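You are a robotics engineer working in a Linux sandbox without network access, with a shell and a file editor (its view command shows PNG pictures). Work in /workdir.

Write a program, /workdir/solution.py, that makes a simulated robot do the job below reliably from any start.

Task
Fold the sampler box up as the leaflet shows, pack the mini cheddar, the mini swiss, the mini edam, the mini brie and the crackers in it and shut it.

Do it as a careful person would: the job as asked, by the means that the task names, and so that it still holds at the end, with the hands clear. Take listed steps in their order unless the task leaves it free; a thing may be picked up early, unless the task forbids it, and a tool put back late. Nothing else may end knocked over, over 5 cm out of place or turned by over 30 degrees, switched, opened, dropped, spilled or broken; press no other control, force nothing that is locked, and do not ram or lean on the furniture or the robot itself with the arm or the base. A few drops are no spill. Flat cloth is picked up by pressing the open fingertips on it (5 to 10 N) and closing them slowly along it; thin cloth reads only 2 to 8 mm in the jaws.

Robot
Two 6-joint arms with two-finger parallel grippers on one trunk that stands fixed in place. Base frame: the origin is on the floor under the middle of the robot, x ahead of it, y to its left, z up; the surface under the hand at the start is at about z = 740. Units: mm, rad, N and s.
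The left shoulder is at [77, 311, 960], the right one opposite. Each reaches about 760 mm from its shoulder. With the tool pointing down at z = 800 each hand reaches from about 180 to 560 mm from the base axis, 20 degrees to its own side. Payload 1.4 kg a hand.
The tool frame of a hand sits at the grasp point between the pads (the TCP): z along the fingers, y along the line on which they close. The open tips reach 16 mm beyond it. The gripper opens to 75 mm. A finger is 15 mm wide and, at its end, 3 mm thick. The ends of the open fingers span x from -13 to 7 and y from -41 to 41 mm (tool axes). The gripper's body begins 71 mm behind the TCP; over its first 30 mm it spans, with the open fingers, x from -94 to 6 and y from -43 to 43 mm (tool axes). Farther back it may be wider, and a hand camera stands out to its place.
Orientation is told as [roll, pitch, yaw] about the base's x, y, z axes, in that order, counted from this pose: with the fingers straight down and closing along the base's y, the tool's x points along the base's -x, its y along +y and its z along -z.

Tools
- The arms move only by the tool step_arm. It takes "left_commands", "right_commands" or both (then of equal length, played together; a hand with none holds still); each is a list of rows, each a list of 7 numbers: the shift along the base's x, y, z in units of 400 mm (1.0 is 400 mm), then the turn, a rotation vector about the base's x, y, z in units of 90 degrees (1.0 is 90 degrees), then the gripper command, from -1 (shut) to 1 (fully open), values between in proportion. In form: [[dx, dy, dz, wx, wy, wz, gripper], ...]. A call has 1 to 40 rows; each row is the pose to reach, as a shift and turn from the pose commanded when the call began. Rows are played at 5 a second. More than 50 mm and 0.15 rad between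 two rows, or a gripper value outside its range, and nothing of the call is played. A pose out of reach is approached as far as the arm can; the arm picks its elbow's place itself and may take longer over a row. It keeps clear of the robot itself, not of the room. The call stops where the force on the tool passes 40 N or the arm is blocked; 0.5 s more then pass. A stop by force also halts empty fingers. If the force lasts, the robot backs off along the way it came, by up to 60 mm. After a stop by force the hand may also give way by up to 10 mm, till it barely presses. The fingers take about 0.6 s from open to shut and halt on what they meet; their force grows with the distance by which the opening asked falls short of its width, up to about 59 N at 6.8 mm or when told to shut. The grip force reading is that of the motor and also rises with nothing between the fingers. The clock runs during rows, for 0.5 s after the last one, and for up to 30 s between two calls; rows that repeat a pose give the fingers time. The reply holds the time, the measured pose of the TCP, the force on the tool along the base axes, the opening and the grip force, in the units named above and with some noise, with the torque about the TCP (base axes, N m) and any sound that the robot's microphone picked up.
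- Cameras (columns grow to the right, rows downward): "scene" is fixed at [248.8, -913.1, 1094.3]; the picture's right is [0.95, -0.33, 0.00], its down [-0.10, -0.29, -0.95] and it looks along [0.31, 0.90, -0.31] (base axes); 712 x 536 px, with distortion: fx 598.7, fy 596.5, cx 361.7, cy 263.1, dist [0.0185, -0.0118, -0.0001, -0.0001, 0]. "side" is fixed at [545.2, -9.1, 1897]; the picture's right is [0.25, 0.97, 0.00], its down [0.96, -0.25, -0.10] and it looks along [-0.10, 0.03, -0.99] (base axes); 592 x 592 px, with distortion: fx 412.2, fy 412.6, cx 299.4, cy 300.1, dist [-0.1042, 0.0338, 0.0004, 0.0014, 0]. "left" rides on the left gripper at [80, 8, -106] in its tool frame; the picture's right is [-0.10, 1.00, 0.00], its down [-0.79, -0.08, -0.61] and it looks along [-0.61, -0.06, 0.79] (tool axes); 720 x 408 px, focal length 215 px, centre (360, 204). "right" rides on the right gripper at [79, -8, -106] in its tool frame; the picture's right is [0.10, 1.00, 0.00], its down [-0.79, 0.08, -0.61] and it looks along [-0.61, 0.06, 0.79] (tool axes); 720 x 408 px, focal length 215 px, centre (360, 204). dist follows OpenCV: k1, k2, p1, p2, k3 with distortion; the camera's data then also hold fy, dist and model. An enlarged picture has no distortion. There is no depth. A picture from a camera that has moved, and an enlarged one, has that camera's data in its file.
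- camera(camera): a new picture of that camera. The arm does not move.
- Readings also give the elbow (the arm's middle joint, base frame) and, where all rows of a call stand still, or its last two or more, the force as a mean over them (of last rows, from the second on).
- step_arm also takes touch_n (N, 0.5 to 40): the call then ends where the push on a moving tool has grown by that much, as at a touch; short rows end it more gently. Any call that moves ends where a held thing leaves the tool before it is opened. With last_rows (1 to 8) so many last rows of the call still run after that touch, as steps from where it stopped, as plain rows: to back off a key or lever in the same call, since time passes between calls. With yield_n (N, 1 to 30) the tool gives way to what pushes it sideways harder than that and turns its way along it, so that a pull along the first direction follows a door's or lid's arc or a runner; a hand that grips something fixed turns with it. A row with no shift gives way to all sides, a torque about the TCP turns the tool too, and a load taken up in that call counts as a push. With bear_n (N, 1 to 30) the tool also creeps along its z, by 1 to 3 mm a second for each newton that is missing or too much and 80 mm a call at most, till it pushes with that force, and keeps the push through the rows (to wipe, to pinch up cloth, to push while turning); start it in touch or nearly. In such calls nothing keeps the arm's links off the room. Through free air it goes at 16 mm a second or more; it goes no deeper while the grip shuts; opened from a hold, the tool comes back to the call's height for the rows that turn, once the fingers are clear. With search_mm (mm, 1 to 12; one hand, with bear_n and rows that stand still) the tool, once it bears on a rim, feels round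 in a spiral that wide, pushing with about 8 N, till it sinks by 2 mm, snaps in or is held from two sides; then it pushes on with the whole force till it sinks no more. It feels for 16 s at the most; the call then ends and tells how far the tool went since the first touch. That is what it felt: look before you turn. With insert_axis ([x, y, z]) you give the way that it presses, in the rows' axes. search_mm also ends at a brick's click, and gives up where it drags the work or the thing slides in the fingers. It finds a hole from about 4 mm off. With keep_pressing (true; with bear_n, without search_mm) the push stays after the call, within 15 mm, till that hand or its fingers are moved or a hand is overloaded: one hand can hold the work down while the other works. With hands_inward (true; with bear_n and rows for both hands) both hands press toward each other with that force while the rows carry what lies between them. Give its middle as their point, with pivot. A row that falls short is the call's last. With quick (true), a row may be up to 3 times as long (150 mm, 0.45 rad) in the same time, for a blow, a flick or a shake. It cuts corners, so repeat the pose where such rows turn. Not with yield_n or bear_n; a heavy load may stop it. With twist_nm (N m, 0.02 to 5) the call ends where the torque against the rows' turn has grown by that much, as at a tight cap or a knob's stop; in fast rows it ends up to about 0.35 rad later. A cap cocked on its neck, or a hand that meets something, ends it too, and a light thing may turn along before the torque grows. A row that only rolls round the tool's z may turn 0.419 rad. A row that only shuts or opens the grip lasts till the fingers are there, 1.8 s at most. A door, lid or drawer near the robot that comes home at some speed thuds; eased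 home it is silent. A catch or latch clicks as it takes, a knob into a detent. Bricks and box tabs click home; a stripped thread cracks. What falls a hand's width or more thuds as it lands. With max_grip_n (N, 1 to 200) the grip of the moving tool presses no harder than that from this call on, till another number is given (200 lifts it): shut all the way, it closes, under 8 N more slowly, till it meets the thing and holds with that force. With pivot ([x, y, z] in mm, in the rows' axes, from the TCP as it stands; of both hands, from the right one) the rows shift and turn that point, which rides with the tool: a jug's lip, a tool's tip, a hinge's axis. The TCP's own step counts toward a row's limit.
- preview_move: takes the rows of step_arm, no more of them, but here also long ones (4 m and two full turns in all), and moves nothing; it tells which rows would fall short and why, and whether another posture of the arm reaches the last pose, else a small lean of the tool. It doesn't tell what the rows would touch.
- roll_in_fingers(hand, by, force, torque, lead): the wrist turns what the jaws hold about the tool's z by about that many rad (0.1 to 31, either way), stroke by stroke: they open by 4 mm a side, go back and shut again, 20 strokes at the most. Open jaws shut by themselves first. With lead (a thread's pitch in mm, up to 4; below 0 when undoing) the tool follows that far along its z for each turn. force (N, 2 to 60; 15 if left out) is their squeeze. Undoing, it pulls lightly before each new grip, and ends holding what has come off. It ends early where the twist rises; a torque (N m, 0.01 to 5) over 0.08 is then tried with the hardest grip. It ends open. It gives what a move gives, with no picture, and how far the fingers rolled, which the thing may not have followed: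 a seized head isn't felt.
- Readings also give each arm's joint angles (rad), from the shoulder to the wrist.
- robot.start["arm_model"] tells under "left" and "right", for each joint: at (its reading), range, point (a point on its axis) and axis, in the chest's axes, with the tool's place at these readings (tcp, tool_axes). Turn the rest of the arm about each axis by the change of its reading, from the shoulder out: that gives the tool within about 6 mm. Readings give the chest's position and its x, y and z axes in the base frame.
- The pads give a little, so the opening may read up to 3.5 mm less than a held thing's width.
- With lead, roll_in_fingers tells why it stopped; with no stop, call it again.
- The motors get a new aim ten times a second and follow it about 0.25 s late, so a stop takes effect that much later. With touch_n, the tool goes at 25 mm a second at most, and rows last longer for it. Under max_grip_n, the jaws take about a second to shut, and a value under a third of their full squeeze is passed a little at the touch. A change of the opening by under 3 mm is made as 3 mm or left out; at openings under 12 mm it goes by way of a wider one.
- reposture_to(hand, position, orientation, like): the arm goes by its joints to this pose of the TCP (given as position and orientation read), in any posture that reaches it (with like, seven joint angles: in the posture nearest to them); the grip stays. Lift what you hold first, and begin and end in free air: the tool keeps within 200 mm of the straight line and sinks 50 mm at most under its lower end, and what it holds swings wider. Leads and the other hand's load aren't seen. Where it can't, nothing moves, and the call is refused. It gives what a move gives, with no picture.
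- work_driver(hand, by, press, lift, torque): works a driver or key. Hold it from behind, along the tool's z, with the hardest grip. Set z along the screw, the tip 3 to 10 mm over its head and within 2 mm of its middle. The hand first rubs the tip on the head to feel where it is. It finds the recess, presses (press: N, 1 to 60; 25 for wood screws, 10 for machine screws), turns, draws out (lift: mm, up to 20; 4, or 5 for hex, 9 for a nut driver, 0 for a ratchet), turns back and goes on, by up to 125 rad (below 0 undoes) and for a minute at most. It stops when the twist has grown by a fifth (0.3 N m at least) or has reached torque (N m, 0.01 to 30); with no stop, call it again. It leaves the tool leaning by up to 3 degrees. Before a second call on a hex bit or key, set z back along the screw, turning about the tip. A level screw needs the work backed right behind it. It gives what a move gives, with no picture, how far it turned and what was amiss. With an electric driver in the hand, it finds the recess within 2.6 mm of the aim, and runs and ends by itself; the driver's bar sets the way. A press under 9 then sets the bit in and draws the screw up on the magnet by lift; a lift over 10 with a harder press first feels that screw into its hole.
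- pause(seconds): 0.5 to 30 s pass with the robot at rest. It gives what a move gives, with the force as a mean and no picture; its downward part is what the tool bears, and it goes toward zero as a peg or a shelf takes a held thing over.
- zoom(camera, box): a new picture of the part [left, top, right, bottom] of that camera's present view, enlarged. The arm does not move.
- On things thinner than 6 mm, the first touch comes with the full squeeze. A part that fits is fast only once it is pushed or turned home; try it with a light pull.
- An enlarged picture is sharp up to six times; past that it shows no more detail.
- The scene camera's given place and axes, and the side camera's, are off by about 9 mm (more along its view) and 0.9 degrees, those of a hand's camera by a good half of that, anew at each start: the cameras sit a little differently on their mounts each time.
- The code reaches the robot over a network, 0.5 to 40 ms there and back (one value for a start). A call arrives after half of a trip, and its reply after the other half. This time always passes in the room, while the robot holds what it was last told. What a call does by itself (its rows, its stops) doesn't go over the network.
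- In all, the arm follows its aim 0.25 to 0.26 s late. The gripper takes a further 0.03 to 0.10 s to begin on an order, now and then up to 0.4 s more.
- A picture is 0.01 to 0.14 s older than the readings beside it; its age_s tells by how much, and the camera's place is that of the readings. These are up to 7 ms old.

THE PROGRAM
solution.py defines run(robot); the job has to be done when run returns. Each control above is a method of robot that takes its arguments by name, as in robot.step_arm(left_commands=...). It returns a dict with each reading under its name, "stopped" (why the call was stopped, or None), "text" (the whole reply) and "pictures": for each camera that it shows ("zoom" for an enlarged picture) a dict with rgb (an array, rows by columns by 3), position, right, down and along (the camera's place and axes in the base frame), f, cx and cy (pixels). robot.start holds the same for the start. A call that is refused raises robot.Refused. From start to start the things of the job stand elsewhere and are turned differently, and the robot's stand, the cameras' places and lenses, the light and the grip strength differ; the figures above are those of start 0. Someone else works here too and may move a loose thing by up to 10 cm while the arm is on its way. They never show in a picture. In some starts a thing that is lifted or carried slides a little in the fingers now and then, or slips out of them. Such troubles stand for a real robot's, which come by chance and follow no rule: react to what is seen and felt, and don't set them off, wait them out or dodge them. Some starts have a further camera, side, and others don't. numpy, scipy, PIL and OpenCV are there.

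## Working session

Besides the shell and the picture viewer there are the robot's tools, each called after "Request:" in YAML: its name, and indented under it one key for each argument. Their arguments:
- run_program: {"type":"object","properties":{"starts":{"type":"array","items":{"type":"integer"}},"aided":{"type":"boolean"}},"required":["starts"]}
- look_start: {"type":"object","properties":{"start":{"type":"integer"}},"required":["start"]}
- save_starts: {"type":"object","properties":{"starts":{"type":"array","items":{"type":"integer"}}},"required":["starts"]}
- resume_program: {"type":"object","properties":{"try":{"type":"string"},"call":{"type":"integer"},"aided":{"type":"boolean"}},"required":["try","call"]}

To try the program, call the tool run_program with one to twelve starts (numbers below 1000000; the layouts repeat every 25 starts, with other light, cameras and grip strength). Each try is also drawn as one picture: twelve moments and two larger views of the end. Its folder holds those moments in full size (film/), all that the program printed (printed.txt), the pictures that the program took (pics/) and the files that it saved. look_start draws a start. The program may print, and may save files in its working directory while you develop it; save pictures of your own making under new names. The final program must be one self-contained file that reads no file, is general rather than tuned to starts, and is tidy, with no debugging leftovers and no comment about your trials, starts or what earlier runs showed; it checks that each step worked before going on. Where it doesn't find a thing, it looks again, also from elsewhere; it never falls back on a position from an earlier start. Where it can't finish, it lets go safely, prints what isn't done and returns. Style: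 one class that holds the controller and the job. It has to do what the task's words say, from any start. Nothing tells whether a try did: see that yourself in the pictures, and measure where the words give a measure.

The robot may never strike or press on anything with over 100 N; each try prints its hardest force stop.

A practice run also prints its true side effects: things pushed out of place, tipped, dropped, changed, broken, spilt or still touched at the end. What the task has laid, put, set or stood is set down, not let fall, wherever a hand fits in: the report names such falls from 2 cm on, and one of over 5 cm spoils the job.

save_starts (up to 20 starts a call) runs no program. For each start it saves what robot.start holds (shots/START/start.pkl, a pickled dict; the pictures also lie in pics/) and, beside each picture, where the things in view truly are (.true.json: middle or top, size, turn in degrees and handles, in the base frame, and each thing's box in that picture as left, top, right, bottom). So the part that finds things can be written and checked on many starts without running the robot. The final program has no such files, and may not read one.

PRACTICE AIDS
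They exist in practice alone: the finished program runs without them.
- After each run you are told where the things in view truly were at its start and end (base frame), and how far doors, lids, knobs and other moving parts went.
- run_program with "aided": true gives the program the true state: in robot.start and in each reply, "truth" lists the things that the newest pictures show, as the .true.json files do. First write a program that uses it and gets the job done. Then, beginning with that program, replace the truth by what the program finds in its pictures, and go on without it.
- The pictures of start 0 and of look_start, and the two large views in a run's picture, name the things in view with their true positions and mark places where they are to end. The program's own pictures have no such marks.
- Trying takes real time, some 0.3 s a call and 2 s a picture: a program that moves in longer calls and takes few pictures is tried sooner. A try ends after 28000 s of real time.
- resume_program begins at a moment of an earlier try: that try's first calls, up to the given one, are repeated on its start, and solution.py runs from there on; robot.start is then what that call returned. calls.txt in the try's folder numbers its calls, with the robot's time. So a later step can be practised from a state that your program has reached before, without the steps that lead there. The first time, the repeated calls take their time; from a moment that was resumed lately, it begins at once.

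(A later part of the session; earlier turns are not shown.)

```bash
cd /workdir && cat src/job.py
```

```text
from sight import *

ENOUGH = 0.85
EARS_SPLAYED = -28.0


class Job(Sight):
    # ---- carrying strokes out

    def arrive(self, stroke, item=None):
        """Bring the hand over the work, and see that the work is still where it was."""
        self.working = stroke.hand
        self.travel(stroke.hand, stroke.q[0], stroke.keys[0].gap, 2)
        self.confirm(stroke.hand, stroke.keys[2].tip, item)

    def approach(self, stroke):
        """From over the work to the stroke's second key, just clear of it."""
        h, near = stroke.hand, stroke.keys[1]
        self.follow({h: [near]}, 1, 3)
        self.settle(h, near)
        if norm(self.miss(h, near)) > 14:
            raise Setback("the hand is held off its way")

    def begin(self, stroke, pin=None):
        self.arrive(pin or stroke)
        if pin:
            self.follow({pin.hand: pin.keys[1:]})
            self.arrive(stroke)
        self.approach(stroke)
        return stroke.hand, stroke.keys

    def finish(self, stroke, pin=None, **angles):
        self.angles.update(angles)
        self.stand_by(stroke.hand)
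        if pin:
            self.withdraw(pin.hand, 65 * UP)
            self.stand_by(pin.hand)

    def lift(self, name, stroke):
        h, keys = self.begin(stroke)
        self.follow({h: keys[2:3]})
        for attempt in range(4):
            nip = keys[16:29] if attempt else keys[3:16]
            self.follow({h: nip[:1]}, 1)
            self.follow({h: nip[1:2]}, 4, max_grip_n=15)
            self.follow({h: nip[2:-2]})
            held = self.gap(h) > FLAT_FOLDS[name.strip("+-")][0] - 10
            self.follow({h: nip[-2:]}, 1)
            if attempt and held:
                break
        self.follow({h: keys[-1:]})
        self.finish(stroke, **{name: rest_angle(LIFT_TOP)})

    def fold(self, name, top, stroke, pin):
        h, keys = self.begin(stroke, pin)
        self.follow({h: keys[2:7]})
        self.follow({h: keys[7:-7]}, every=2, patience=2, max_grip_n=15)
        self.follow({h: keys[-7:-4]}, every=2, most=10, patience=2)
        self.settle(h, keys[-5], 2.5, 2, False, 10)
        self.follow({h: keys[-4:]}, every=2)
        self.finish(stroke, pin, **{**dict.fromkeys(subtree(name), EARS_SPLAYED), name: rest_angle(top)})

    def fold_ear(self, name, top, stroke, pin):
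        h, keys = self.begin(stroke, pin)
        self.follow({h: keys[2:-4]}, every=2, patience=1, most=4)
        self.follow({h: keys[-4:-3]}, 3, max_grip_n=7)
        self.follow({h: keys[-3:]})
        self.finish(stroke, pin, **{name: rest_angle(top)})

    def raise_front(self, stroke, pin):
        h, keys = self.begin(stroke, pin)
        self.follow({h: keys[2:6]})
        self.follow({h: keys[6:]}, every=3)
        self.finish(stroke, pin, front=33, top=3, inner=27)

    def crease_top(self, stroke):
        h, keys = self.begin(stroke)
        self.follow({h: keys[2:3]}, 1, 3)
        self.settle(h, keys[2])
        self.follow({h: keys[3:4]}, 4, max_grip_n=45)
        self.follow({h: keys[4:-2]}, 0, 3, most=5)
        self.follow({h: keys[-2:-1]}, 2)
        self.follow({h: keys[-1:]})
        self.finish(stroke, front=30, top=rest_angle(CREASED), inner=12)

    def roll(self, stroke, pin):
        h, keys = self.begin(stroke, pin)
        self.follow({h: keys[2:-5]}, every=2, most=5, patience=1, max_grip_n=55)
        self.trim[h] = np.zeros(6)
        self.follow({h: keys[-5:-4]}, 3)
        self.follow({h: keys[-5:-4]}, 3, max_grip_n=15)
        self.follow({h: keys[-4:-3]}, 2)
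        self.follow({h: keys[-3:-2]}, 1)
        self.follow({h: keys[-2:]})
        self.finish(stroke, pin, front=90, top=78, inner=102)

    def press_tabs(self, stroke):
        h, keys = self.begin(stroke)
        for k in keys[2:-2]:
            self.follow({h: [k]}, 2)
            if norm(self.miss(h, k)) > 8:
                raise Setback("the fingers are off the wall's top")
            if self.clicked:
                break
        self.follow({h: keys[-2:]})
        self.finish(stroke)

    def prop(self, stroke, pin):
        h, keys = self.begin(stroke, pin)
        self.follow({h: keys[2:3]}, 1, 4)
        self.follow({h: keys[3:4]}, 4, max_grip_n=6)
        self.follow({h: keys[4:-2]}, every=4)
        self.follow({h: keys[-2:-1]}, 2)
        self.follow({h: keys[-1:]})
        self.finish(stroke, pin, back=15, lid=-3)

    def swing(self, stroke, pin):
        h, keys = self.begin(stroke, pin)
        self.follow({h: keys[2:]}, every=4)
        self.finish(stroke, pin, back=32, lid=0)

    def brace(self, stroke):
        self.approach(stroke)
        self.follow({stroke.hand: stroke.keys[2:3]}, 1, 3)

    def shut(self, swing, front_brace, tuck, back_brace):
        rear, h = swing.hand, tuck.hand
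        self.arrive(front_brace)
        self.brace(front_brace)
        self.arrive(swing)
        self.approach(swing)
        self.follow({rear: swing.keys[2:]}, 0, 4)
        self.angles.update(back=90, lid=58)
        self.follow({h: front_brace.keys[1::-1]})
        self.travel(h, tuck.q[0], tuck.keys[0].gap, 2)
        self.brace(tuck)
        self.withdraw(rear, -45 * swing.keys[-1].R[:, 2])
        self.travel(rear, back_brace.q[0], 0.0, 2)
        self.brace(back_brace)
        braced = back_brace.keys[-1]
        for k in tuck.keys[3:9]:
            self.follow({h: [k], rear: [pushing(braced, norm(k.push[:2]) / norm(braced.push[:2]))]}, 1, 3, most=4)
        for k in tuck.keys[9:]:
            self.follow({h: [k]}, 1)
        self.follow({rear: back_brace.keys[1::-1]})
        self.angles.update(lid=90, flap=90)
        self.stand_by()

    def shift(self, goal, stroke):
        h, keys = self.begin(stroke)
        self.follow({h: keys[2:3]}, 1, 4)
        self.follow({h: keys[3:4]}, 4, max_grip_n=25)
        self.follow({h: keys[4:-2]}, 0, 3)
        self.settle(h, keys[-3], 1.5, 2)
        self.place = goal
        self.follow({h: keys[-2:-1]}, 2)
        self.follow({h: keys[-1:]})
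        self.finish(stroke)

    def fetch(self, name, stroke):
        self.arrive(stroke, name)
        self.approach(stroke)
        self.follow({stroke.hand: stroke.keys[2:]})
        self.items[name] = stroke.pick["goal"]
        self.finish(stroke)

    def carry(self, name, pick, put):
        h, down = pick.hand, pick.keys[2]
        self.arrive(pick, name)
        self.approach(pick)
        self.follow({h: [down]}, 1, 4)
        self.follow({h: [changed(down, opening=0)]}, 5, max_grip_n=5)
        for _ in range(3):
            if self.reply[h + "_finger_force"] < 3:
                self.call("pause", seconds=0.5)
        if self.gap(h) < 15:
            raise Setback(f"the {name} was missed")
        self.carrying = name
        try:
            self.follow({h: [changed(pick.keys[0], opening=0)]})
            self.set_down(name, put)
        except Setback as setback:
            if self.carrying and "left the tool" not in str(setback):
                self.set_down(name, pick)
            raise
        finally:
            self.carrying = None
        self.finish(put)

    def set_down(self, name, stroke):
        h, (over, near, down) = stroke.hand, (changed(k, opening=0) for k in stroke.keys)
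        self.travel(h, stroke.q[0], 0.0, 2)
        self.follow({h: [near]}, 1, 3)
        self.settle(h, near)
        self.follow({h: [down]}, 1, 4)
        self.carrying, self.items[name], opening = None, stroke.pick["place"], self.gap(h) + 8
        self.follow({h: [changed(down, opening=opening)]}, 3)
        self.follow({h: [changed(k, opening=opening) for k in (near, over)]})

    def retreat(self):
        """Let go, back out along the fingers and stand by."""
        for h in (self.working, OTHER[self.working]) * 2:
            p, R = self.pose(h)
            with suppress(Setback):
                if p[2] < TABLE + 150:
                    gripping = self.reply[h + "_finger_force"] > 2 and self.gap(h) > 1
                    self.withdraw(h, -35 * R[:, 2], 35 * UP, gap=min(self.gap(h) + 20 * gripping, 75))
            with suppress(Setback):
                self.stand_by(h)

    # ---- deciding what to do

    def attempt(self, label, plan, action, *arguments, most=6):
        """Carry a plan out, unless it has none or has failed too often."""
        if self.tries(label) >= most:
            raise Stuck(label)
        self.tried.setdefault(label, []).append(plan.strokes)
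        if not plan.strokes:
            raise Setback(f"no way to {label}")
        try:
            action(*arguments, *plan.strokes)
        except Moved:
            self.tried[label].pop()
            raise

    def tries(self, label):
        return len(self.tried.get(label, ()))

    def afresh(self, label):
        """The present knowledge, to plan other strokes with than those that were tried for a step."""
        return self.supposing(shunned=[stroke for strokes in self.tried.get(label, ()) for stroke in strokes])

    def panel_step(self, name, top, home):
        if self.angles[name] > 14:
            return step("fold the " + name, home, lambda job: job.plan_fold(name, top), partial(self.fold, name, top))

        def plan(job):
            lift, then = job.plan_lift(name), job.supposing(angles={**job.angles, name: 22}).plan_fold(name, top)
            return changed(min(lift, then, key=lambda p: p.score), strokes=lift.strokes)

        return step("lift the " + name, home, plan, partial(self.lift, name))

    def folding_steps(self):
        """The steps that the leaflet allows next; none once the box is folded up."""
        a = self.angles

        def x_for(side):
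            return 432 if self.outward(side)[0] < 0 else 400

        sides = [side for side in SIDES if a[side] < 77 and all(a[ear] < 30 for ear in subtree(side)[1:])]
        if sides:
            return [self.panel_step(side, 152, (x_for(side), 30)) for side in sides]
        ears = [ear for ear in EARS if a[ear] < (72 if "front" in ear else 80)]
        if ears:
            return [step("fold the " + ear, (x_for(PANELS[ear].parent), 20), lambda job, ear=ear: job.plan_ear(ear, 175),
                         partial(self.fold_ear, ear, 175)) for ear in ears]
        if not self.latched():
            if sum(a[name] for name in ROLLED) < 14:
                return [step("lift the inner wall", (432, 110), lambda job: job.plan_lift("inner"), partial(self.lift, "inner"))]
            if a["front"] < 18 and a["top"] < 25:
                return [step("raise the front wall", (425, 110), lambda job: job.plan_front(job.raise_options), self.raise_front)]
            if a["top"] < 35:
                return [step("crease the wall's top", (425, 110), lambda job: job.plan_alone(job.crease_options), self.crease_top)]
            return [step("roll the front wall", (425, 110), lambda job: job.plan_front(job.roll_options), self.roll)]
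        if not self.clicked and self.tries("press the tabs home") < 3:
            return [step("press the tabs home", (425, 110), lambda job: job.plan_alone(job.press_options), self.press_tabs)]
        if a["back"] < 8:
            wings = [wing for wing in WINGS if a[wing] < 88]
            if wings:
                return [self.panel_step(wing, 172, (425, 110)) for wing in wings]
            if a["flap"] < 48:
                return [self.panel_step("flap", 106, (425, 110))]
            return [step("raise the lid", (425, 110), lambda job: job.plan_prop(), self.prop)]
        if a["back"] < 24:
            return [step("fold the back wall", (425, 110), lambda job: job.plan_swing(), self.swing)]
        return []

    def home_place(self, home, dx=0.0, dy=0.0, dyaw=0.0):
        """The box square to the robot, with its lid to the side where it is now."""
        side = np.sign(self.outward("front")[1])
        return np.array([home[0] + dx, side * (home[1] + dy), self.place[2] + wrapped(np.pi * (side > 0) + rad(dyaw) - self.place[2])])

    def room_at(self, place, points):
        """Free room between points and the box at a place."""
        return np.min([block_room(panel_block(name, frame), points) for name, frame in panel_frames(place, self.angles).items()], 0)

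    def fit_places(self, home):
        """Places near home where the box lies on the table and clear of the leaflet, the nearest first."""
        offsets = sorted(product((0, 14, -14, 28, -28, -42), (0, 40, -40), (0, 10, -10)), key=lambda d: norm(np.divide(d, (14, 35, 5))))
        for place in (self.home_place(home, *offset) for offset in offsets):
            corners = self.supposing(place=place).box_corners(12)
            if place[0] > self.table[0][0] + 85 and all(block_room(block, corners).min() > 0 for block in self.furniture):
                yield place

    def is_near(self, place):
        return (np.abs(place - self.place) < (16, 40, rad(7))).all()

    def advance(self, steps):
        """Do one of the steps, or first make room for it or bring the box to where it can be done."""
        steps = [changed(s, plan=lambda job, s=s: s.plan(job.afresh(s.label))) for s in steps]
        plan, chosen = max(((s.plan(self), s) for s in steps), key=lambda pair: pair[0].score)
        if plan.margin < ENOUGH or not self.is_near(self.home_place(chosen.home)):
            bare = self.supposing(items={})
            free, chosen = max(((s.plan(bare), s) for s in steps), key=lambda pair: pair[0].score)
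            if self.standing_walls() and self.tries("make way to " + chosen.label) < 3:
                best, goal = plan_of(), None
                for place in islice(self.fit_places(chosen.home), 20):
                    there = min(chosen.plan(bare.supposing(place=place)), bare.plan_shift(np.linspace(self.place, place, 4)),
                                key=lambda p: p.score)
                    if there.score > best.score:
                        best, goal = there, place
                    if there.margin >= ENOUGH and there.score > 1.5:
                        break
                if best.score > free.score + 0.8 or goal is not None and not self.is_near(goal):
                    return self.bring_box(goal, "make way to " + chosen.label)
            plan = chosen.plan(self)
            if plan.margin < min(ENOUGH, free.margin - 0.15):
                tips = np.array([k.tip for stroke in free.strokes for k in stroke.keys])
                return self.set_aside(min(self.items, key=lambda name: norm(tips - frame_at(self.items[name])[1]).min()))
        self.attempt(chosen.label, plan, chosen.action)

    def bring_box(self, goal, label):
        places = np.linspace(self.place, goal, 4)
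        for name in self.unpacked():
            centre = frame_at(self.items[name])[1][None] + UP * ITEM_HEIGHT / 2
            if min(self.room_at(place, centre)[0] for place in places[1:]) < 42:
                return self.set_aside(name)
        self.attempt(label, self.afresh(label).plan_shift(places), self.shift, goal)

    def unpacked(self):
        axes, origin = frame_at(self.place)
        return [name for name in ITEMS if name in self.items
                and not (self.latched() and (np.abs((frame_at(self.items[name])[1] - origin) @ axes) < 88).all())]

    def room_for(self, name, points):
        """Free room round points of the table for an item; none near the table's edges."""
        points = points + UP * ITEM_HEIGHT / 2
        inside = (points[..., :2] > self.table[0] + 50).all(-1) & (points[..., :2] < self.table[1] - 50).all(-1)
        return inside * np.min([self.room_at(self.place, points), *(block_room(block, points) for block in self.obstacles(name))], 0)

    def spare_places(self, name):
        """Clear places within reach; crosswise to the arm is best, as an item can then be taken either way round."""
        places = {}
        for h in HANDS:
            foot = self.arms[h].points[0]
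            rings = [(radius, rad(bearing) * np.sign(foot[1])) for radius in (300, 370, 440, 500, 560) for bearing in range(-38, 75, 7)]
            points = np.array([foot * LEVEL + TABLE * UP + radius * turn(UP * heading)[:, 0] for radius, heading in rings])
            for point, (_, heading), room in zip(points, rings, self.room_for(name, points)):
                cost = 0.002 * norm(point[:2] - self.items[name][:2]) + 0.08 * max(65 - room, 0)
                for yaw in (0, 60, 90, 120, 180, -60, -90, -120) if room > 45 else ():
                    places[point[0], point[1], heading + rad(yaw)] = cost + 0.008 * abs(abs(yaw) - 90)
        return places

    def set_aside(self, name):
        """Put an item beyond the ends of the blank, or as nearly so as there is room."""
        side = np.sign(self.outward("front")[1])

        def short(place):
            return max(min(side * place[1] + 430, 400 - side * place[1]), 0)

        least = np.clip(short(self.items[name]) - 20, 0, 60)
        self.relocate(name, {place: cost + 0.05 * short(place) for place, cost in self.spare_places(name).items() if short(place) <= least})

    def relocate(self, name, places):
        plan = self.plan_move(name, places)
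        if plan.margin > 0.6:
            return self.attempt("move the " + name, plan, self.carry, name, most=6)
        self.attempt("fetch the " + name, self.plan_fetch(name), self.fetch, name, most=5)

    def plan_fetch(self, name):
        """The best slide toward an arm, along a clear way, to where the item can be grasped."""
        start, strokes = frame_at(self.items[name])[1], []
        for h in HANDS:
            foot, goals = self.arms[h].points[0], {}
            for way, bearing in product((50, 90, 130, 180, 230), range(-75, 76, 15)):
                path = start + np.linspace(0.3, 1, 6)[:, None] * way * (turn(UP * rad(bearing)) @ unit((foot - start) * LEVEL))
                if self.room_for(name, path).min() > 40:
                    goals[(*path[-1, :2], self.items[name][2])] = (0.012 * max(norm((foot - path[-1]) * LEVEL) - 500, 0)
                                                                   + 0.003 * way + 0.008 * abs(bearing))
            good = self.graspable(h, name, goals)
            strokes += self.fetch_options(h, name, {goal: cost + 2 * (goal not in good) for goal, cost in goals.items()})
        return best_alone(strokes)

    def slots(self, name):
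        """Free places for an item in the box: the cheddar's is in the middle, and the wedges point to it."""
        axes, origin = frame_at(self.place)
        near = -np.sign(axes[0, 0])
        spots = {"cheddar": [(-11 * near, 0, 0)], "crackers": [(41 * near, y, 0) for y in (48, -48)]}.get(
            name, [(41 * sx, y, 90 - 90 * sx) for sx in (1, -1) for y in (48, -48)])
        places = [(*(origin + axes @ [x, y + 1.5, 0])[:2], self.place[2] + rad(yaw + extra)) for x, y, yaw in spots for extra in ITEMS[name].turns]
        return {place: 0.0 for place in places if all(norm(other[:2] - place[:2]) > 30 for n, other in self.items.items() if n != name)}

    def pack(self, name):
        """Lay an item in the box, or first to where a hand can take it the way that a free slot needs."""
        goal = next(self.fit_places((400, 20)), self.place)
        if not self.is_near(goal) and self.tries("make way to pack") < 3:
            return self.bring_box(goal, "make way to pack")
        plan = self.plan_move(name, self.slots(name), packed=True)
        if plan.margin > 0.6:
            return self.attempt("pack the " + name, plan, self.carry, name)
        places, good = self.spare_places(name), set()
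        for h in HANDS:
            grips = {tuple(o.pick["grip"]): 0 for o in self.grasp_options(h, name, self.slots(name), packed=True) if o.margin > 0.8}
            good |= self.graspable(h, name, places, grips)
        self.relocate(name, {place: places[place] for place in good})

    def work(self):
        """Do the next thing that the job needs; False once there is none."""
        self.observe()
        if self.is_shut():
            return False
        steps = self.folding_steps()
        if steps:
            self.advance(steps)
        elif len(self.items) < len(ITEMS):
            self.attempt("find all the goods", plan_of(), None, most=2)
        elif self.unpacked():
            self.pack(self.unpacked()[0])
        else:
            self.advance([step("shut the lid", (405, 20), lambda job: job.plan_shut(), self.shut)])
        return True

    def run(self):
        try:
            self.survey()
            self.loop()
        except (Setback, Stuck) as reason:
            print("Not done:", reason)

    def loop(self):
        for _ in range(90):
            try:
                if not self.work():
                    return
            except Setback as setback:
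                print("Setback:", setback)
                self.retreat()
        raise Stuck("too many setbacks")
```

```bash
cd /workdir && cat src/vision.py
```

```text
from geometry import *

# ------------------------------------------------------------------ pictures


def camera_of(picture):
    return nearest_rotation(np.array([picture[k] for k in ("right", "down", "along")]).T), np.array(picture["position"])


def project(picture, pose, points):
    d = (points - pose[1]) @ pose[0]
    x, y = d[..., 0] / np.maximum(d[..., 2], 1.0), d[..., 1] / np.maximum(d[..., 2], 1.0)
    if "dist" in picture:
        k1, k2, p1, p2, k3 = picture["dist"]
        r = np.minimum(x * x + y * y, 1.5)
        gain = 1 + r * (k1 + r * (k2 + r * k3))
        x, y = x * gain + 2 * p1 * x * y + p2 * (r + 2 * x * x), y * gain + p1 * (r + 2 * y * y) + 2 * p2 * x * y
    return np.stack([picture["cx"] + picture["f"] * x, picture["cy"] + picture.get("fy", picture["f"]) * y], -1)


def in_view(picture, pose, points, border=3, uv=None):
    uv = project(picture, pose, points) if uv is None else uv
    height, width = picture["rgb"].shape[:2]
    return (((points - pose[1]) @ pose[0][:, 2] > 30) & (uv > border).all(-1)
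            & (uv[..., 0] < width - border) & (uv[..., 1] < height - border))


def sample(image, uv):
    uv = uv.astype(np.float32) - np.float32(0.5)
    return cv2.remap(image, uv[..., 0], uv[..., 1], cv2.INTER_LINEAR, borderMode=cv2.BORDER_REPLICATE)


def colour_masks(picture):
    """Pixels that have the colour of card, and pixels that have the colour of the table."""
    smooth = cv2.GaussianBlur(picture["rgb"].astype(np.float32), (0, 0), 1.0)
    red, green, blue = np.moveaxis(smooth, 2, 0)
    total = red + green + blue + 10
    card = ((red - green) / total > 0.03) & ((green - blue) / total > 0.015) & (total > 110) & (blue / total > 0.17)
    return card.astype(np.float32), ((green - red) / total > 0.05).astype(np.float32) * (green > blue)


def flat_outline(step=5.0):
    points, directions = [], []
    for panel in PANELS.values():
        for a, b in zip(panel.outline, np.roll(panel.outline, -1, 0)):
            along, count = unit(b - a), int(np.linalg.norm(b - a) // step)
            for i in range(count):
                p = a + (b - a) * (i + 0.5) / count
                outside = (float(p[0] + 6 * along[1]), float(p[1] - 6 * along[0]))
                if all(cv2.pointPolygonTest(q.outline, outside, False) < 0 for q in PANELS.values()):
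                    points.append([*p, CARD])
                    directions.append([*along, 0])
    return np.array(points), np.array(directions)


FLAT_POINTS, FLAT_DIRECTIONS = flat_outline()
CARD_COLOUR = vec(170, 143, 106)


def locate_blank(views, near=None, cell=5.0):
    """Coarse place (x, y, yaw) of the flat blank from (picture, pose) pairs, with the share that matches."""
    xs, ys = np.arange(-150, 1100, cell), np.arange(-800, 800, cell)
    ground = np.stack(np.broadcast_arrays(xs[:, None], ys[None], TABLE + CARD), -1)
    votes = np.zeros(ground.shape[:2], np.float32)
    for picture, pose in views:
        card, table = colour_masks(picture)
        votes += sample(card - table, project(picture, pose, ground)) * in_view(picture, pose, ground)
    votes = np.clip(votes, -1, 1)
    half, best = int(430 / cell), (-np.inf, None)
    padded = cv2.copyMakeBorder(votes, half, half, half, half, cv2.BORDER_CONSTANT, value=0)
    for yaw in rad(np.arange(0, 360, 2.0)) if near is None else near[2] + rad(np.arange(-12, 13, 2.0)):
        shape = np.zeros((2 * half + 1,) * 2, np.uint8)
        for panel in PANELS.values():
            corners = (panel.outline @ turn(UP * yaw)[:2, :2].T / cell + half)[:, ::-1]
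            cv2.fillPoly(shape, [np.round(corners * 16).astype(np.int32)], 1, shift=4)
        kernel = 2.0 * shape - cv2.dilate(shape, np.ones((13, 13), np.uint8))
        score = cv2.matchTemplate(padded, kernel.astype(np.float32), cv2.TM_CCORR) / np.abs(kernel).sum()
        i, j = np.unravel_index(score.argmax(), score.shape)
        best = max(best, (score[i, j], (xs[i], ys[j], yaw)), key=lambda b: b[0])
    return np.array(best[1]), best[0]


def colour_gains(picture, pose, place):
    """Factors for red, green and blue that give the flat blank its usual colour."""
    axes, origin = frame_at(place)
    points = origin + CARD * UP + (scattered(400) * [160, 420] - [80, 90]) @ axes.T[:2]
    uv = project(picture, pose, points[None])
    shown = (sample(colour_masks(picture)[0], uv) > 0.5) & in_view(picture, pose, points[None])
    return CARD_COLOUR / np.median(sample(picture["rgb"], uv)[shown], 0) if shown.sum() > 30 else 1.0


def fit_camera_to_blank(picture, pose, place):
    """Camera pose from the flat blank's outline, with its information matrix; None if too little of it shows."""
    frame, origin = frame_at(place)
    points, directions = origin + FLAT_POINTS @ frame.T, FLAT_DIRECTIONS @ frame.T
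    red = picture["rgb"][..., 0].astype(np.float32)
    card, table = colour_masks(picture)
    card = cv2.GaussianBlur(card, (0, 0), 1.0)
    R, t = pose
    for span in (25, 16, 10, 6, 3, 2, 2):
        uv = project(picture, (R, t), points)
        normal = unit(project(picture, (R, t), points + directions / 2) - uv)[:, ::-1] * [-1, 1]
        step = 0.5 if span > 4 else 0.25
        offsets, k = np.arange(-span - 2, span + 2.01, step), int(0.75 / step)
        lines = uv[:, None] + normal[:, None] * offsets[:, None]
        profile = sample(card * 120 if span > 4 else red, lines)
        drop = np.pad(profile[:, :-2 * k] - profile[:, 2 * k:], ((0, 0), (k, k)))
        score = drop * sample(table, lines + 6 * normal[:, None]) * (sample(card, lines - 3 * normal[:, None]) > 0.5)
        found, strength = peaks(score * np.exp(-0.5 * (offsets / span) ** 2), drop, offsets)
        good = (strength > 8) & in_view(picture, (R, t), points)
        if good.sum() < 40:
            return None
        targets, sigma = (uv + normal * found[:, None])[good], max(0.3, span / 5)

        def misfit(x):
            seen = project(picture, (turn(x[3:]) @ R, t + x[:3]), points[good])
            return np.sum((seen - targets) * normal[good], 1)

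        for _ in range(4):
            r, J = linearise(misfit, [0.1] * 3 + [1e-4] * 3)
            weight = 1 / (sigma ** 2 + r ** 2)
            information = J.T @ (J * weight[:, None])
            x = -np.linalg.solve(information + np.diag([1 / 25] * 3 + [1e3] * 3), J.T @ (weight * r))
            R, t = turn(x[3:]) @ R, t + x[:3]
    return SimpleNamespace(R=R, t=t, information=information, count=good.sum()) if np.median(abs(r)) < 0.5 else None


def peaks(score, value, offsets):
    """For each row, the offset with the best score, refined on value, and that score."""
    rows, j = np.arange(len(score)), np.clip(score.argmax(1), 1, len(offsets) - 2)
    before, here, after = value[rows, j - 1], value[rows, j], value[rows, j + 1]
    shift = 0.5 * (before - after) / np.minimum(before - 2 * here + after, -1e-6)
    return offsets[j] + (offsets[1] - offsets[0]) * np.clip(shift, -1, 1), score[rows, j]


def linearise(function, steps):
    value = function(np.zeros(len(steps)))
    return value, np.array([(function(e * h) - value) / h for e, h in zip(np.eye(len(steps)), steps)]).T


def study(picture, pose, distance):
    """A view: which pixels show the table, card or something dark, and where the card has edges."""
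    red, green, blue = np.moveaxis(cv2.GaussianBlur(picture["rgb"].astype(np.float32), (0, 0), 0.8), 2, 0)
    total = red + green + blue + 10
    warm, sallow = (red - green) / total, (green - blue) / total
    table = ramp(warm, -0.035, -0.065) * ramp(sallow, 0.01, 0.03)
    card = ramp(warm, 0.012, 0.03) * ramp(warm, 0.17, 0.13) * ramp(sallow, 0.02, 0.04) * ramp(sallow, 0.19, 0.15)
    view = SimpleNamespace(picture=picture, pose=pose, total=total, warm=warm, sallow=sallow, table=table, card=card,
                           pale=ramp(np.hypot(warm, sallow), 0.06, 0.04) * ramp(total, 170, 230), edges={})
    slopes = np.array([[cv2.Sobel(layer, cv2.CV_32F, 1 - axis, axis) / 8 for axis in (0, 1)] for layer in (np.log(total), 4 * warm)])
    scale = float(np.clip(picture["f"] / distance, 0.4, 2.0))
    gx, gy = slopes.transpose(1, 0, 2, 3) / np.sqrt((slopes ** 2).sum((0, 1)) + (0.035 / max(scale, 1)) ** 2)
    near_card = cv2.dilate(card, np.ones((7, 7), np.uint8))
    tensor = np.dstack([(gx * gx).sum(0), (gx * gy).sum(0), (gy * gy).sum(0)]).astype(np.float32) * near_card[..., None]
    known = np.minimum(card + table, 1)
    for blur in (3.0, 0.8):
        view.edges[blur] = cv2.GaussianBlur(np.dstack([tensor * max(1, blur / 1.5), known]), (0, 0), blur * scale)
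    return view


def probe(view, image, points):
    """The image's values where points of shape (m, n, 3) show, and nought outside the picture."""
    uv = project(view.picture, view.pose, points)
    values = sample(image, uv)
    return (values.T * in_view(view.picture, view.pose, points, uv=uv).T).T


def locate_furniture(views, place, cell=4.0):
    """The table's lowest and highest corner, and the place (x, y, yaw) of the middle of the leaflet's foot."""
    xs, ys = np.arange(60, 1100, cell), np.arange(-900, 900, cell)
    ground = np.stack(np.broadcast_arrays(xs[:, None], ys[None], TABLE), -1)
    green, pale = (np.max([probe(view, getattr(view, n), ground) for view in views], 0) for n in ("table", "pale"))
    half, best = int(260 / cell), (-np.inf, None)
    votes = cv2.copyMakeBorder(np.where(green > 0.5, 1, -pale).astype(np.float32), half, half, half, half, cv2.BORDER_CONSTANT, value=0)
    offsets = np.stack(np.meshgrid(*[np.arange(-half, half + 1) * cell] * 2, indexing="ij"), -1)
    for yaw in rad(np.arange(-45, 46, 1.5)):
        behind, along = np.moveaxis(offsets @ turn(UP * yaw)[:2, :2], -1, 0)
        inside = (behind > 0) & (abs(along) < LEAFLET.width / 2)
        kernel = np.where(inside, -1.0 * (behind < 40), (abs(behind) < 30) & (abs(along) < LEAFLET.width / 2 + 40))
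        score = cv2.matchTemplate(votes, kernel.astype(np.float32), cv2.TM_CCORR) / np.abs(kernel).sum() - (xs < place[0])[:, None]
        i, j = np.unravel_index(score.argmax(), score.shape)
        best = max(best, (score[i, j], np.array([xs[i], ys[j], yaw])), key=lambda b: b[0])
    steep = [view for view in views if view.pose[1][2] - TABLE > 2 * (place[0] - 150 - view.pose[1][0])] or views
    top = np.max([probe(view, view.table * (view.total > 0.6 * np.median(view.total[view.table > 0.5])), ground) for view in steep], 0)
    rows, columns = (np.flatnonzero(counts > 0.25 * counts.max()) for counts in (top.sum(1), green.sum(0)))
    return np.array([[xs[rows[0]] - cell / 2, ys[columns[0]]], [xs[rows[-1]], ys[columns[-1]]]]), best[1] if best[0] > 0.5 else None


# ------------------------------------------------------------------ following the box
# A state is (x, y, yaw, crease angles) in mm and degrees. The wall's top is too narrow to be seen by itself,
# so the inner wall's entry stands for the sum of the two.


def scattered(count):
    """Points that fill the unit square evenly."""
    return (0.5 + np.arange(count)[:, None] * [0.7549, 0.5698]) % 1


def panel_marks(name, step=7.0):
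    """Points on a panel's rims, the rims' directions, points that fill the panel, and the area that each of those stands for."""
    outline, rims = PANELS[name].outline, []
    for a, b in zip(outline, np.roll(outline, -1, 0)):
        along, count = unit(b - a), int(norm(b - a) / step + 0.5)
        for i in range(count):
            p = a + (b - a) * (i + 0.5) / count
            beyond = (float(p[0] + 0.6 * along[1]), float(p[1] - 0.6 * along[0]))
            creased = any(cv2.pointPolygonTest(other.outline, beyond, False) > 0 for other in PANELS.values())
            rims += [[*p, z * CARD / 2, *along, 0] for z in ((-1,) if creased else (-1, 1))]
    spacing, low, size = 4.5 + 0.04 * np.ptp(outline, axis=0).min(), outline.min(0), np.ptp(outline, axis=0)
    spots = low + size * scattered(size.prod() // spacing ** 2)
    faces = [[x, y, 0] for x, y in spots if cv2.pointPolygonTest(outline, (x, y), False) > 0]
    return SimpleNamespace(rims=np.array(rims, np.float32), faces=np.array(faces, np.float32), area=spacing ** 2)


MARKS = {name: panel_marks(name) for name in PANELS}
BOUNDS = np.array([[panel.outline.min(0) + 1, panel.outline.max(0) - 1] for panel in PANELS.values()])
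ENTRIES = ["x", "y", "yaw", *(name for name in CREASES if name != "top")]
RANGES = {**dict.fromkeys(EARS, (-60, 126, 3)), **dict.fromkeys((*SIDES, *WINGS, "flap"), (0, 126, 3)),
          "front": (0, 100, 5), "inner": (0, 181, 7.5), "back": (0, 96, 4.5), "lid": (-4, 96, 4)}


def state_of(place, angles):
    return np.r_[place[:2], np.degrees(place[2]), [angles[name] + angles["top"] * (name == "inner") for name in ENTRIES[3:]]]


def meaning(state):
    """The place and the crease angles of a state, or of several."""
    angles = dict(zip(ENTRIES[3:], state.T[3:]))
    top = np.interp(angles["inner"], [0, 22, 60, 130, 180], [0, 3, 50, 58, 80])
    return state[..., :3] * [1, 1, rad(1)], {**angles, "top": top, "inner": angles["inner"] - top}


def frames_of(states):
    place, angles = meaning(states)
    frames = panel_frames(place, {name: a[:, None] for name, a in angles.items()})
    return {name: (R.astype(np.float32), t[:, None].astype(np.float32)) for name, (R, t) in frames.items()}


def outline_of(name, frame):
    return frame[1] + np.pad(PANELS[name].outline, ((0, 0), (0, 1))) @ np.swapaxes(frame[0], -1, -2)


def silhouette(view, frames):
    """The pixels that the panels cover."""
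    mask = np.zeros(view.card.shape, np.uint8)
    for name, frame in frames.items():
        cv2.fillPoly(mask, [np.clip(project(view.picture, view.pose, outline_of(name, frame)), -9000, 9000).astype(np.int32)], 1)
    return mask


def cover_score(views, images, frames, names, stride=1):
    """For each state, the sum of the views' images over what the named panels cover."""
    score = 0
    for name in names:
        (R, t), marks = frames[name], MARKS[name]
        points = marks.faces[::stride] @ R.transpose(0, 2, 1) + t
        for view, image in zip(views, images):
            facing = np.abs(dot(unit(points.mean(1) - view.pose[1]), R[..., 2]))[:, 0]
            score = score + probe(view, image, points).sum(1) * (facing + 0.05) * marks.area * stride / 60
    return score


def rims_of(frames, names, stride=1):
    """For each state, points on the named panels' rims and the rims' directions."""
    return [np.concatenate([MARKS[name].rims[::stride, i:i + 3] @ frames[name][0].transpose(0, 2, 1) + (i == 0) * frames[name][1]
                            for name in names], 1) for i in (0, 3)]


def in_sight(views, frames, points):
    """For each view, which of the points no panel hides."""
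    axes, origins = (np.stack(part, 1) for part in zip(*frames.values()))
    local = (points[:, None] - origins) @ axes
    for view in views:
        eye = (view.pose[1].astype(np.float32) - origins) @ axes
        share = local[..., 2] / (local[..., 2] - eye[..., 2] + 1e-6)
        hidden = (share > 6e-4) & (share < 1)
        for i in (0, 1):
            spot = local[..., i] + share * (eye[..., i] - local[..., i])
            hidden &= (spot > BOUNDS[:, 0, i, None]) & (spot < BOUNDS[:, 1, i, None])
        yield ~hidden.any(1)


def rim_score(views, blur, frames, names, stride=1):
    """For each state, how well edges in the pictures follow the named panels' rims."""
    points, directions = rims_of(frames, names, stride)
    return stride * sum((rim_match(view, view.edges[blur], points, directions) * shown).sum(1)
                        for view, shown in zip(views, in_sight(views, frames, points)))


def rim_match(view, edges, points, directions):
    """How well an edge in the picture follows each piece of a rim."""
    uv = project(view.picture, view.pose, points)
    along = project(view.picture, view.pose, points + directions) - uv
    length = norm(along) + 1e-6
    (tx, ty), (xx, xy, yy, known) = np.moveaxis(along, -1, 0) / length, np.moveaxis(sample(edges, uv), -1, 0)
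    across = ty * ty * xx - 2 * tx * ty * xy + tx * tx * yy
    weight = np.minimum(length * norm(points - view.pose[1]) / view.picture["f"], 1) * in_view(view.picture, view.pose, points, uv=uv)
    return weight * (1.3 * across - 0.3 * (xx + yy) - 0.1 * known)


def scan(state, choices, rate, pull=0.0):
    """The best state among all combinations of the choices ({entry: values}); pull is the cost of a change."""
    states = np.tile(state, (1 + np.prod([len(values) for values in choices.values()]), 1))
    states[1:, [ENTRIES.index(name) for name in choices]] = list(product(*choices.values()))
    frames = frames_of(states)
    sunk = sum(np.maximum(TABLE - 2 - outline_of(name, frame)[..., 2].min(-1), 0) for name, frame in frames.items() if name not in EARS)
    bent = np.minimum(np.abs(states[:, 3:]), 2).sum(1)
    return states[(rate(frames) - pull * np.sqrt(np.abs(states - state)).sum(1) - 5 * sunk - 2 * bent).argmax()]


def around(state, count, **steps):
    choices = {name: state[ENTRIES.index(name)] + step * np.arange(-count, count + 1) for name, step in steps.items()}
    return {name: np.unique(values.clip(*RANGES[name][:2])) if name in RANGES else values for name, values in choices.items()}


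def find_place(views, state, steps):
    """The state with the box's place searched for, in the steps from far to near."""
    images = [view.card - view.table for view in views]
    for step in steps:
        rate = partial(cover_score, views, images, stride=8) if step > 5 else partial(rim_score, views, 3.0 if step > 1 else 0.8, stride=5)
        state = scan(state, around(state, 2, x=step, y=step, yaw=step / 4), partial(rate, names=PANELS), 0.1)
    return state


def find_angles(views, state, names):
    """The state with the named creases, the first of which carries the others, searched for over their whole range."""
    moving, stride = subtree(names[0]), 2 * len(names) - 1
    others = {name: frame for name, frame in panel_frames(*meaning(state)).items() if name not in moving}
    images = [view.card * (1.3 - silhouette(view, others)) - 0.3 - 0.7 * view.table for view in views]

    def rate(frames):
        return cover_score(views, images, frames, moving, stride) + rim_score(views, 3.0, frames, moving, stride)

    return scan(state, {name: np.arange(*RANGES[name]) for name in names}, rate, 1.0)


def correct_aim(view, state, reach=rad(0.6)):
    """Shift the picture of a camera whose aim is a little off so that it fits the box."""
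    def shifted(shift):
        return changed(view, picture={**view.picture, "cx": view.picture["cx"] + shift[0], "cy": view.picture["cy"] + shift[1]})

    frames = frames_of(state[None])
    for blur, step in ((3.0, reach / 2), (0.8, reach / 6)):
        shifts = view.picture["f"] * step * np.array(list(product(range(-2, 3), repeat=2)))
        view.picture = max(map(shifted, shifts), key=lambda other: rim_score([other], blur, frames, PANELS, 3)[0]).picture


def fit_to_box(view, state, pivot, chance):
    """The shift, and the turn about a pivot, that the box seems to have in a close view, and the share of its rims that then match."""
    frames = frames_of(state[None])
    points, directions = rims_of(frames, PANELS)
    shown = next(in_sight([view], frames, points)) & in_view(view.picture, view.pose, points) & (norm(points - pivot) < 330)
    points, directions = points[shown] - pivot, directions[shown]
    if len(points) < 40:
        return np.zeros(3), np.zeros(3), 1.0
    weights, scales = 1 / (0.5 + norm(points) / 200), np.r_[3, 3, 3, rad([0.8] * 3)]
    mean, cloud = np.zeros(6), np.eye(6)
    for blur in [3.0] * 5 + [0.8] * 9:
        trials = chance.multivariate_normal(mean, cloud, 120)
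        axes = turn(trials[:, 3:] * scales[3:]).transpose(0, 2, 1)
        match = rim_match(view, view.edges[blur], points @ axes + (pivot + trials[:, :3] * scales[:3])[:, None], directions @ axes)
        best = np.argsort(0.7 * (trials ** 2).sum(1) - match @ weights)[:24]
        cloud = 0.3 * cloud + 0.7 * (trials[best] - mean).T @ (trials[best] - mean) / len(best)
        mean = trials[best].mean(0)
    return *np.split(mean * scales, 2), match[best].mean()


def track_box(views, state):
    """The box's state, from a guess; the views with loose aim are corrected on the way."""
    for steps in ((30, 15, 8, 4, 2), (4, 2)):
        state = find_place(views, state, steps)
        for names in (*zip(SIDES), ("front", "inner"), ("back", "lid"), *zip((*EARS, *WINGS, "flap"))):
            state = find_angles(views, state, names)
    for blur, step in ((3.0, 2.0), (0.8, 0.8)):
        for view in views:
            if view.loose:
                correct_aim(view, state, rad(0.3 * step))
        state = find_place(views, state, [0.6 * step])
        for levers in ({"front": 1, "inner": 0.5}, {"back": 1.5, "lid": 1.2}, *({name: 0.8} for name in (*SIDES, *EARS, *WINGS, "flap"))):
            rate = partial(rim_score, views, blur, names=subtree(next(iter(levers))), stride=2 * len(levers) - 1)
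            state = scan(state, around(state, 5, **{name: step / lever for name, lever in levers.items()}), rate, 0.2)
    return state


# ------------------------------------------------------------------ finding the goods


def item_marks(item, spacing=4.0):
    """Points that fill an item's top and sides, and for each the normal times the share of the top's area that it stands for."""
    outline, marks = item.outline.astype(np.float32), []
    for a, b in zip(outline, np.roll(outline, -1, 0)):
        count = int(norm(b - a) * ITEM_HEIGHT / spacing ** 2)
        marks += [[*(a + u * (b - a)), v * ITEM_HEIGHT, *(unit(b - a)[::-1] * [1, -1]), 0] for u, v in scattered(count)]
    spots = outline.min(0) + np.ptp(outline, axis=0) * scattered(np.ptp(outline, axis=0).prod() // spacing ** 2)
    top = [[x, y, ITEM_HEIGHT, 0, 0, 1] for x, y in spots if cv2.pointPolygonTest(outline, (x, y), False) > 0]
    marks = np.array(marks + top, np.float32)
    return marks[:, :3], marks[:, 3:] / len(top)


ITEM_MARKS = {name: item_marks(item) for name, item in ITEMS.items()}


def hidden_by(view, balls, blocks):
    """The pixels that balls and blocks cover."""
    mask = np.zeros(view.card.shape, np.uint8)
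    for centre, radius in zip(*balls):
        depth = (centre - view.pose[1]) @ view.pose[0][:, 2]
        if depth > 3 * radius:
            cv2.circle(mask, project(view.picture, view.pose, centre).astype(int).tolist(), int(view.picture["f"] * radius / depth), 1, -1)
    for axes, middle, half in blocks:
        corners = project(view.picture, view.pose, middle + np.array(list(product((-1, 1), repeat=3))) * half @ axes.T)
        cv2.fillConvexPoly(mask, cv2.convexHull(np.clip(corners, -9000, 9000).astype(np.int32)), 1)
    return mask


def item_evidence(view, frames, hidden):
    """For each item, how much each pixel speaks for it: its own colours do, and those of the table and the box's floor against."""
    warm, sallow, total = view.warm, view.sallow, view.total
    golden, lemon = ramp(sallow, 0.11, 0.14), ramp(sallow - 1.9 * warm, -0.02, 0.02)
    own = {"crackers": ramp(sallow, -0.06, -0.09), "edam": ramp(warm, 0.11, 0.16) * ramp(sallow, 0.035, 0.015),
           "brie": ramp(sallow, -0.005, -0.02) * ramp(sallow, -0.08, -0.06) * ramp(total, 280, 360) * ramp(warm, 0.03, 0),
           "swiss": golden * lemon, "cheddar": golden * (1 - lemon)}
    card = cv2.dilate(silhouette(view, frames), np.ones((5, 5), np.uint8)) * ramp(np.hypot(warm - 0.065, sallow - 0.088), 0.06, 0.04)
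    walls = silhouette(view, {name: frame for name, frame in frames.items() if frame[0][2, 2] < 0.97 or frame[1][2] > TABLE + 9})
    lit = np.maximum(ramp(total, 150, 240), ramp(np.hypot(warm, sallow), 0.06, 0.1) * ramp(total, 40, 70))
    thing = 0.6 * lit * (1 - view.table) * (1 - card) * (1 - hidden) - 0.8 * (view.table + card * (1 - walls))
    colours = sum(own.values())
    alike = {"swiss": own["cheddar"], "cheddar": own["swiss"], "crackers": own["brie"] + golden}
    return {name: (thing + 0.6 * (1 - hidden) * (2 * mine - colours + 0.7 * alike.get(name, 0))).astype(np.float32) for name, mine in own.items()}


def item_score(views, name, places, stride=1):
    """For each place, the evidence within the item's outline, summed over the views."""
    (axes, origin), (points, normals) = frame_at(places), ITEM_MARKS[name]
    axes, origin = axes.astype(np.float32).transpose(0, 2, 1), origin.astype(np.float32)[:, None]
    points, normals = points[::stride] @ axes + origin, normals[::stride] @ axes
    return stride * sum(view.weight * (probe(view, view.goods[name], points) * np.maximum(dot(normals, unit(view.pose[1] - origin))[..., 0], 0)).sum(1)
                        for view in views)


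def clutter(views, name, place):
    """How much of the same evidence there is round about a place."""
    ring = frame_at(place)[1] + turn(np.linspace(0, 2 * np.pi, 40)[:, None] * UP)[None] @ vec(70, 0, ITEM_HEIGHT / 2)
    return sum(view.weight * np.maximum(probe(view, view.goods[name], ring), 0).mean() for view in views)


def fit_item(views, name, place):
    """The best place of an item near a guess, and its score."""
    for step, turns, stride in ((6, range(-180, 180, 15), 5), (3, range(-12, 13, 4), 2), (1, range(-4, 5, 2), 1)):
        shifts = step * np.arange(-2, 3)
        places = place + np.array(list(product(shifts, shifts, rad(turns))))
        scores = item_score(views, name, places, stride)
        place = places[scores.argmax()]
    return place, scores.max() - 2 * clutter(views, name, place)


def item_peaks(views, name, low, high, count=2, cell=6.0):
    """The likeliest spots for an item between two corners."""
    xs, ys = (np.arange(a, b, cell) for a, b in zip(low, high))
    ground = np.stack(np.broadcast_arrays(xs[:, None], ys[None], TABLE + 0.75 * ITEM_HEIGHT), -1)
    votes = sum(view.weight * np.maximum(probe(view, view.goods[name], ground), -0.3) for view in views).astype(np.float32)
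    votes = cv2.blur(votes, (7, 7)) - 1.5 * cv2.blur(np.maximum(votes, 0), (25, 25))
    for _ in range(count):
        i, j = np.unravel_index(votes.argmax(), votes.shape)
        cv2.circle(votes, (int(j), int(i)), int(45 / cell), -9.0, -1)
        yield np.array([xs[i], ys[j], 0.0])


def locate_items(views, known, table):
    """Place and score of each item; no two can be at one place."""
    choices = []
    for name in ITEMS:
        fits = [fit_item(views, name, guess) for guess in ([known[name]] if name in known else [])]
        for guess in item_peaks(views, name, table[0] + 15, table[1] - 15):
            if all(norm(guess[:2] - place[:2]) > 15 for place, _ in fits):
                fits.append(fit_item(views, name, guess))
        choices.append([(place, score + 0.25 * (name in known and i == 0)) for i, (place, score) in enumerate(fits)] + [(None, 0.0)])

    def worth(fits):
        places = [place[:2] for place, _ in fits if place is not None]
        return sum(score for _, score in fits) - 9 * sum(norm(a - b) < 28 for a, b in combinations(places, 2))

    return dict(zip(ITEMS, max(product(*choices), key=worth)))
```

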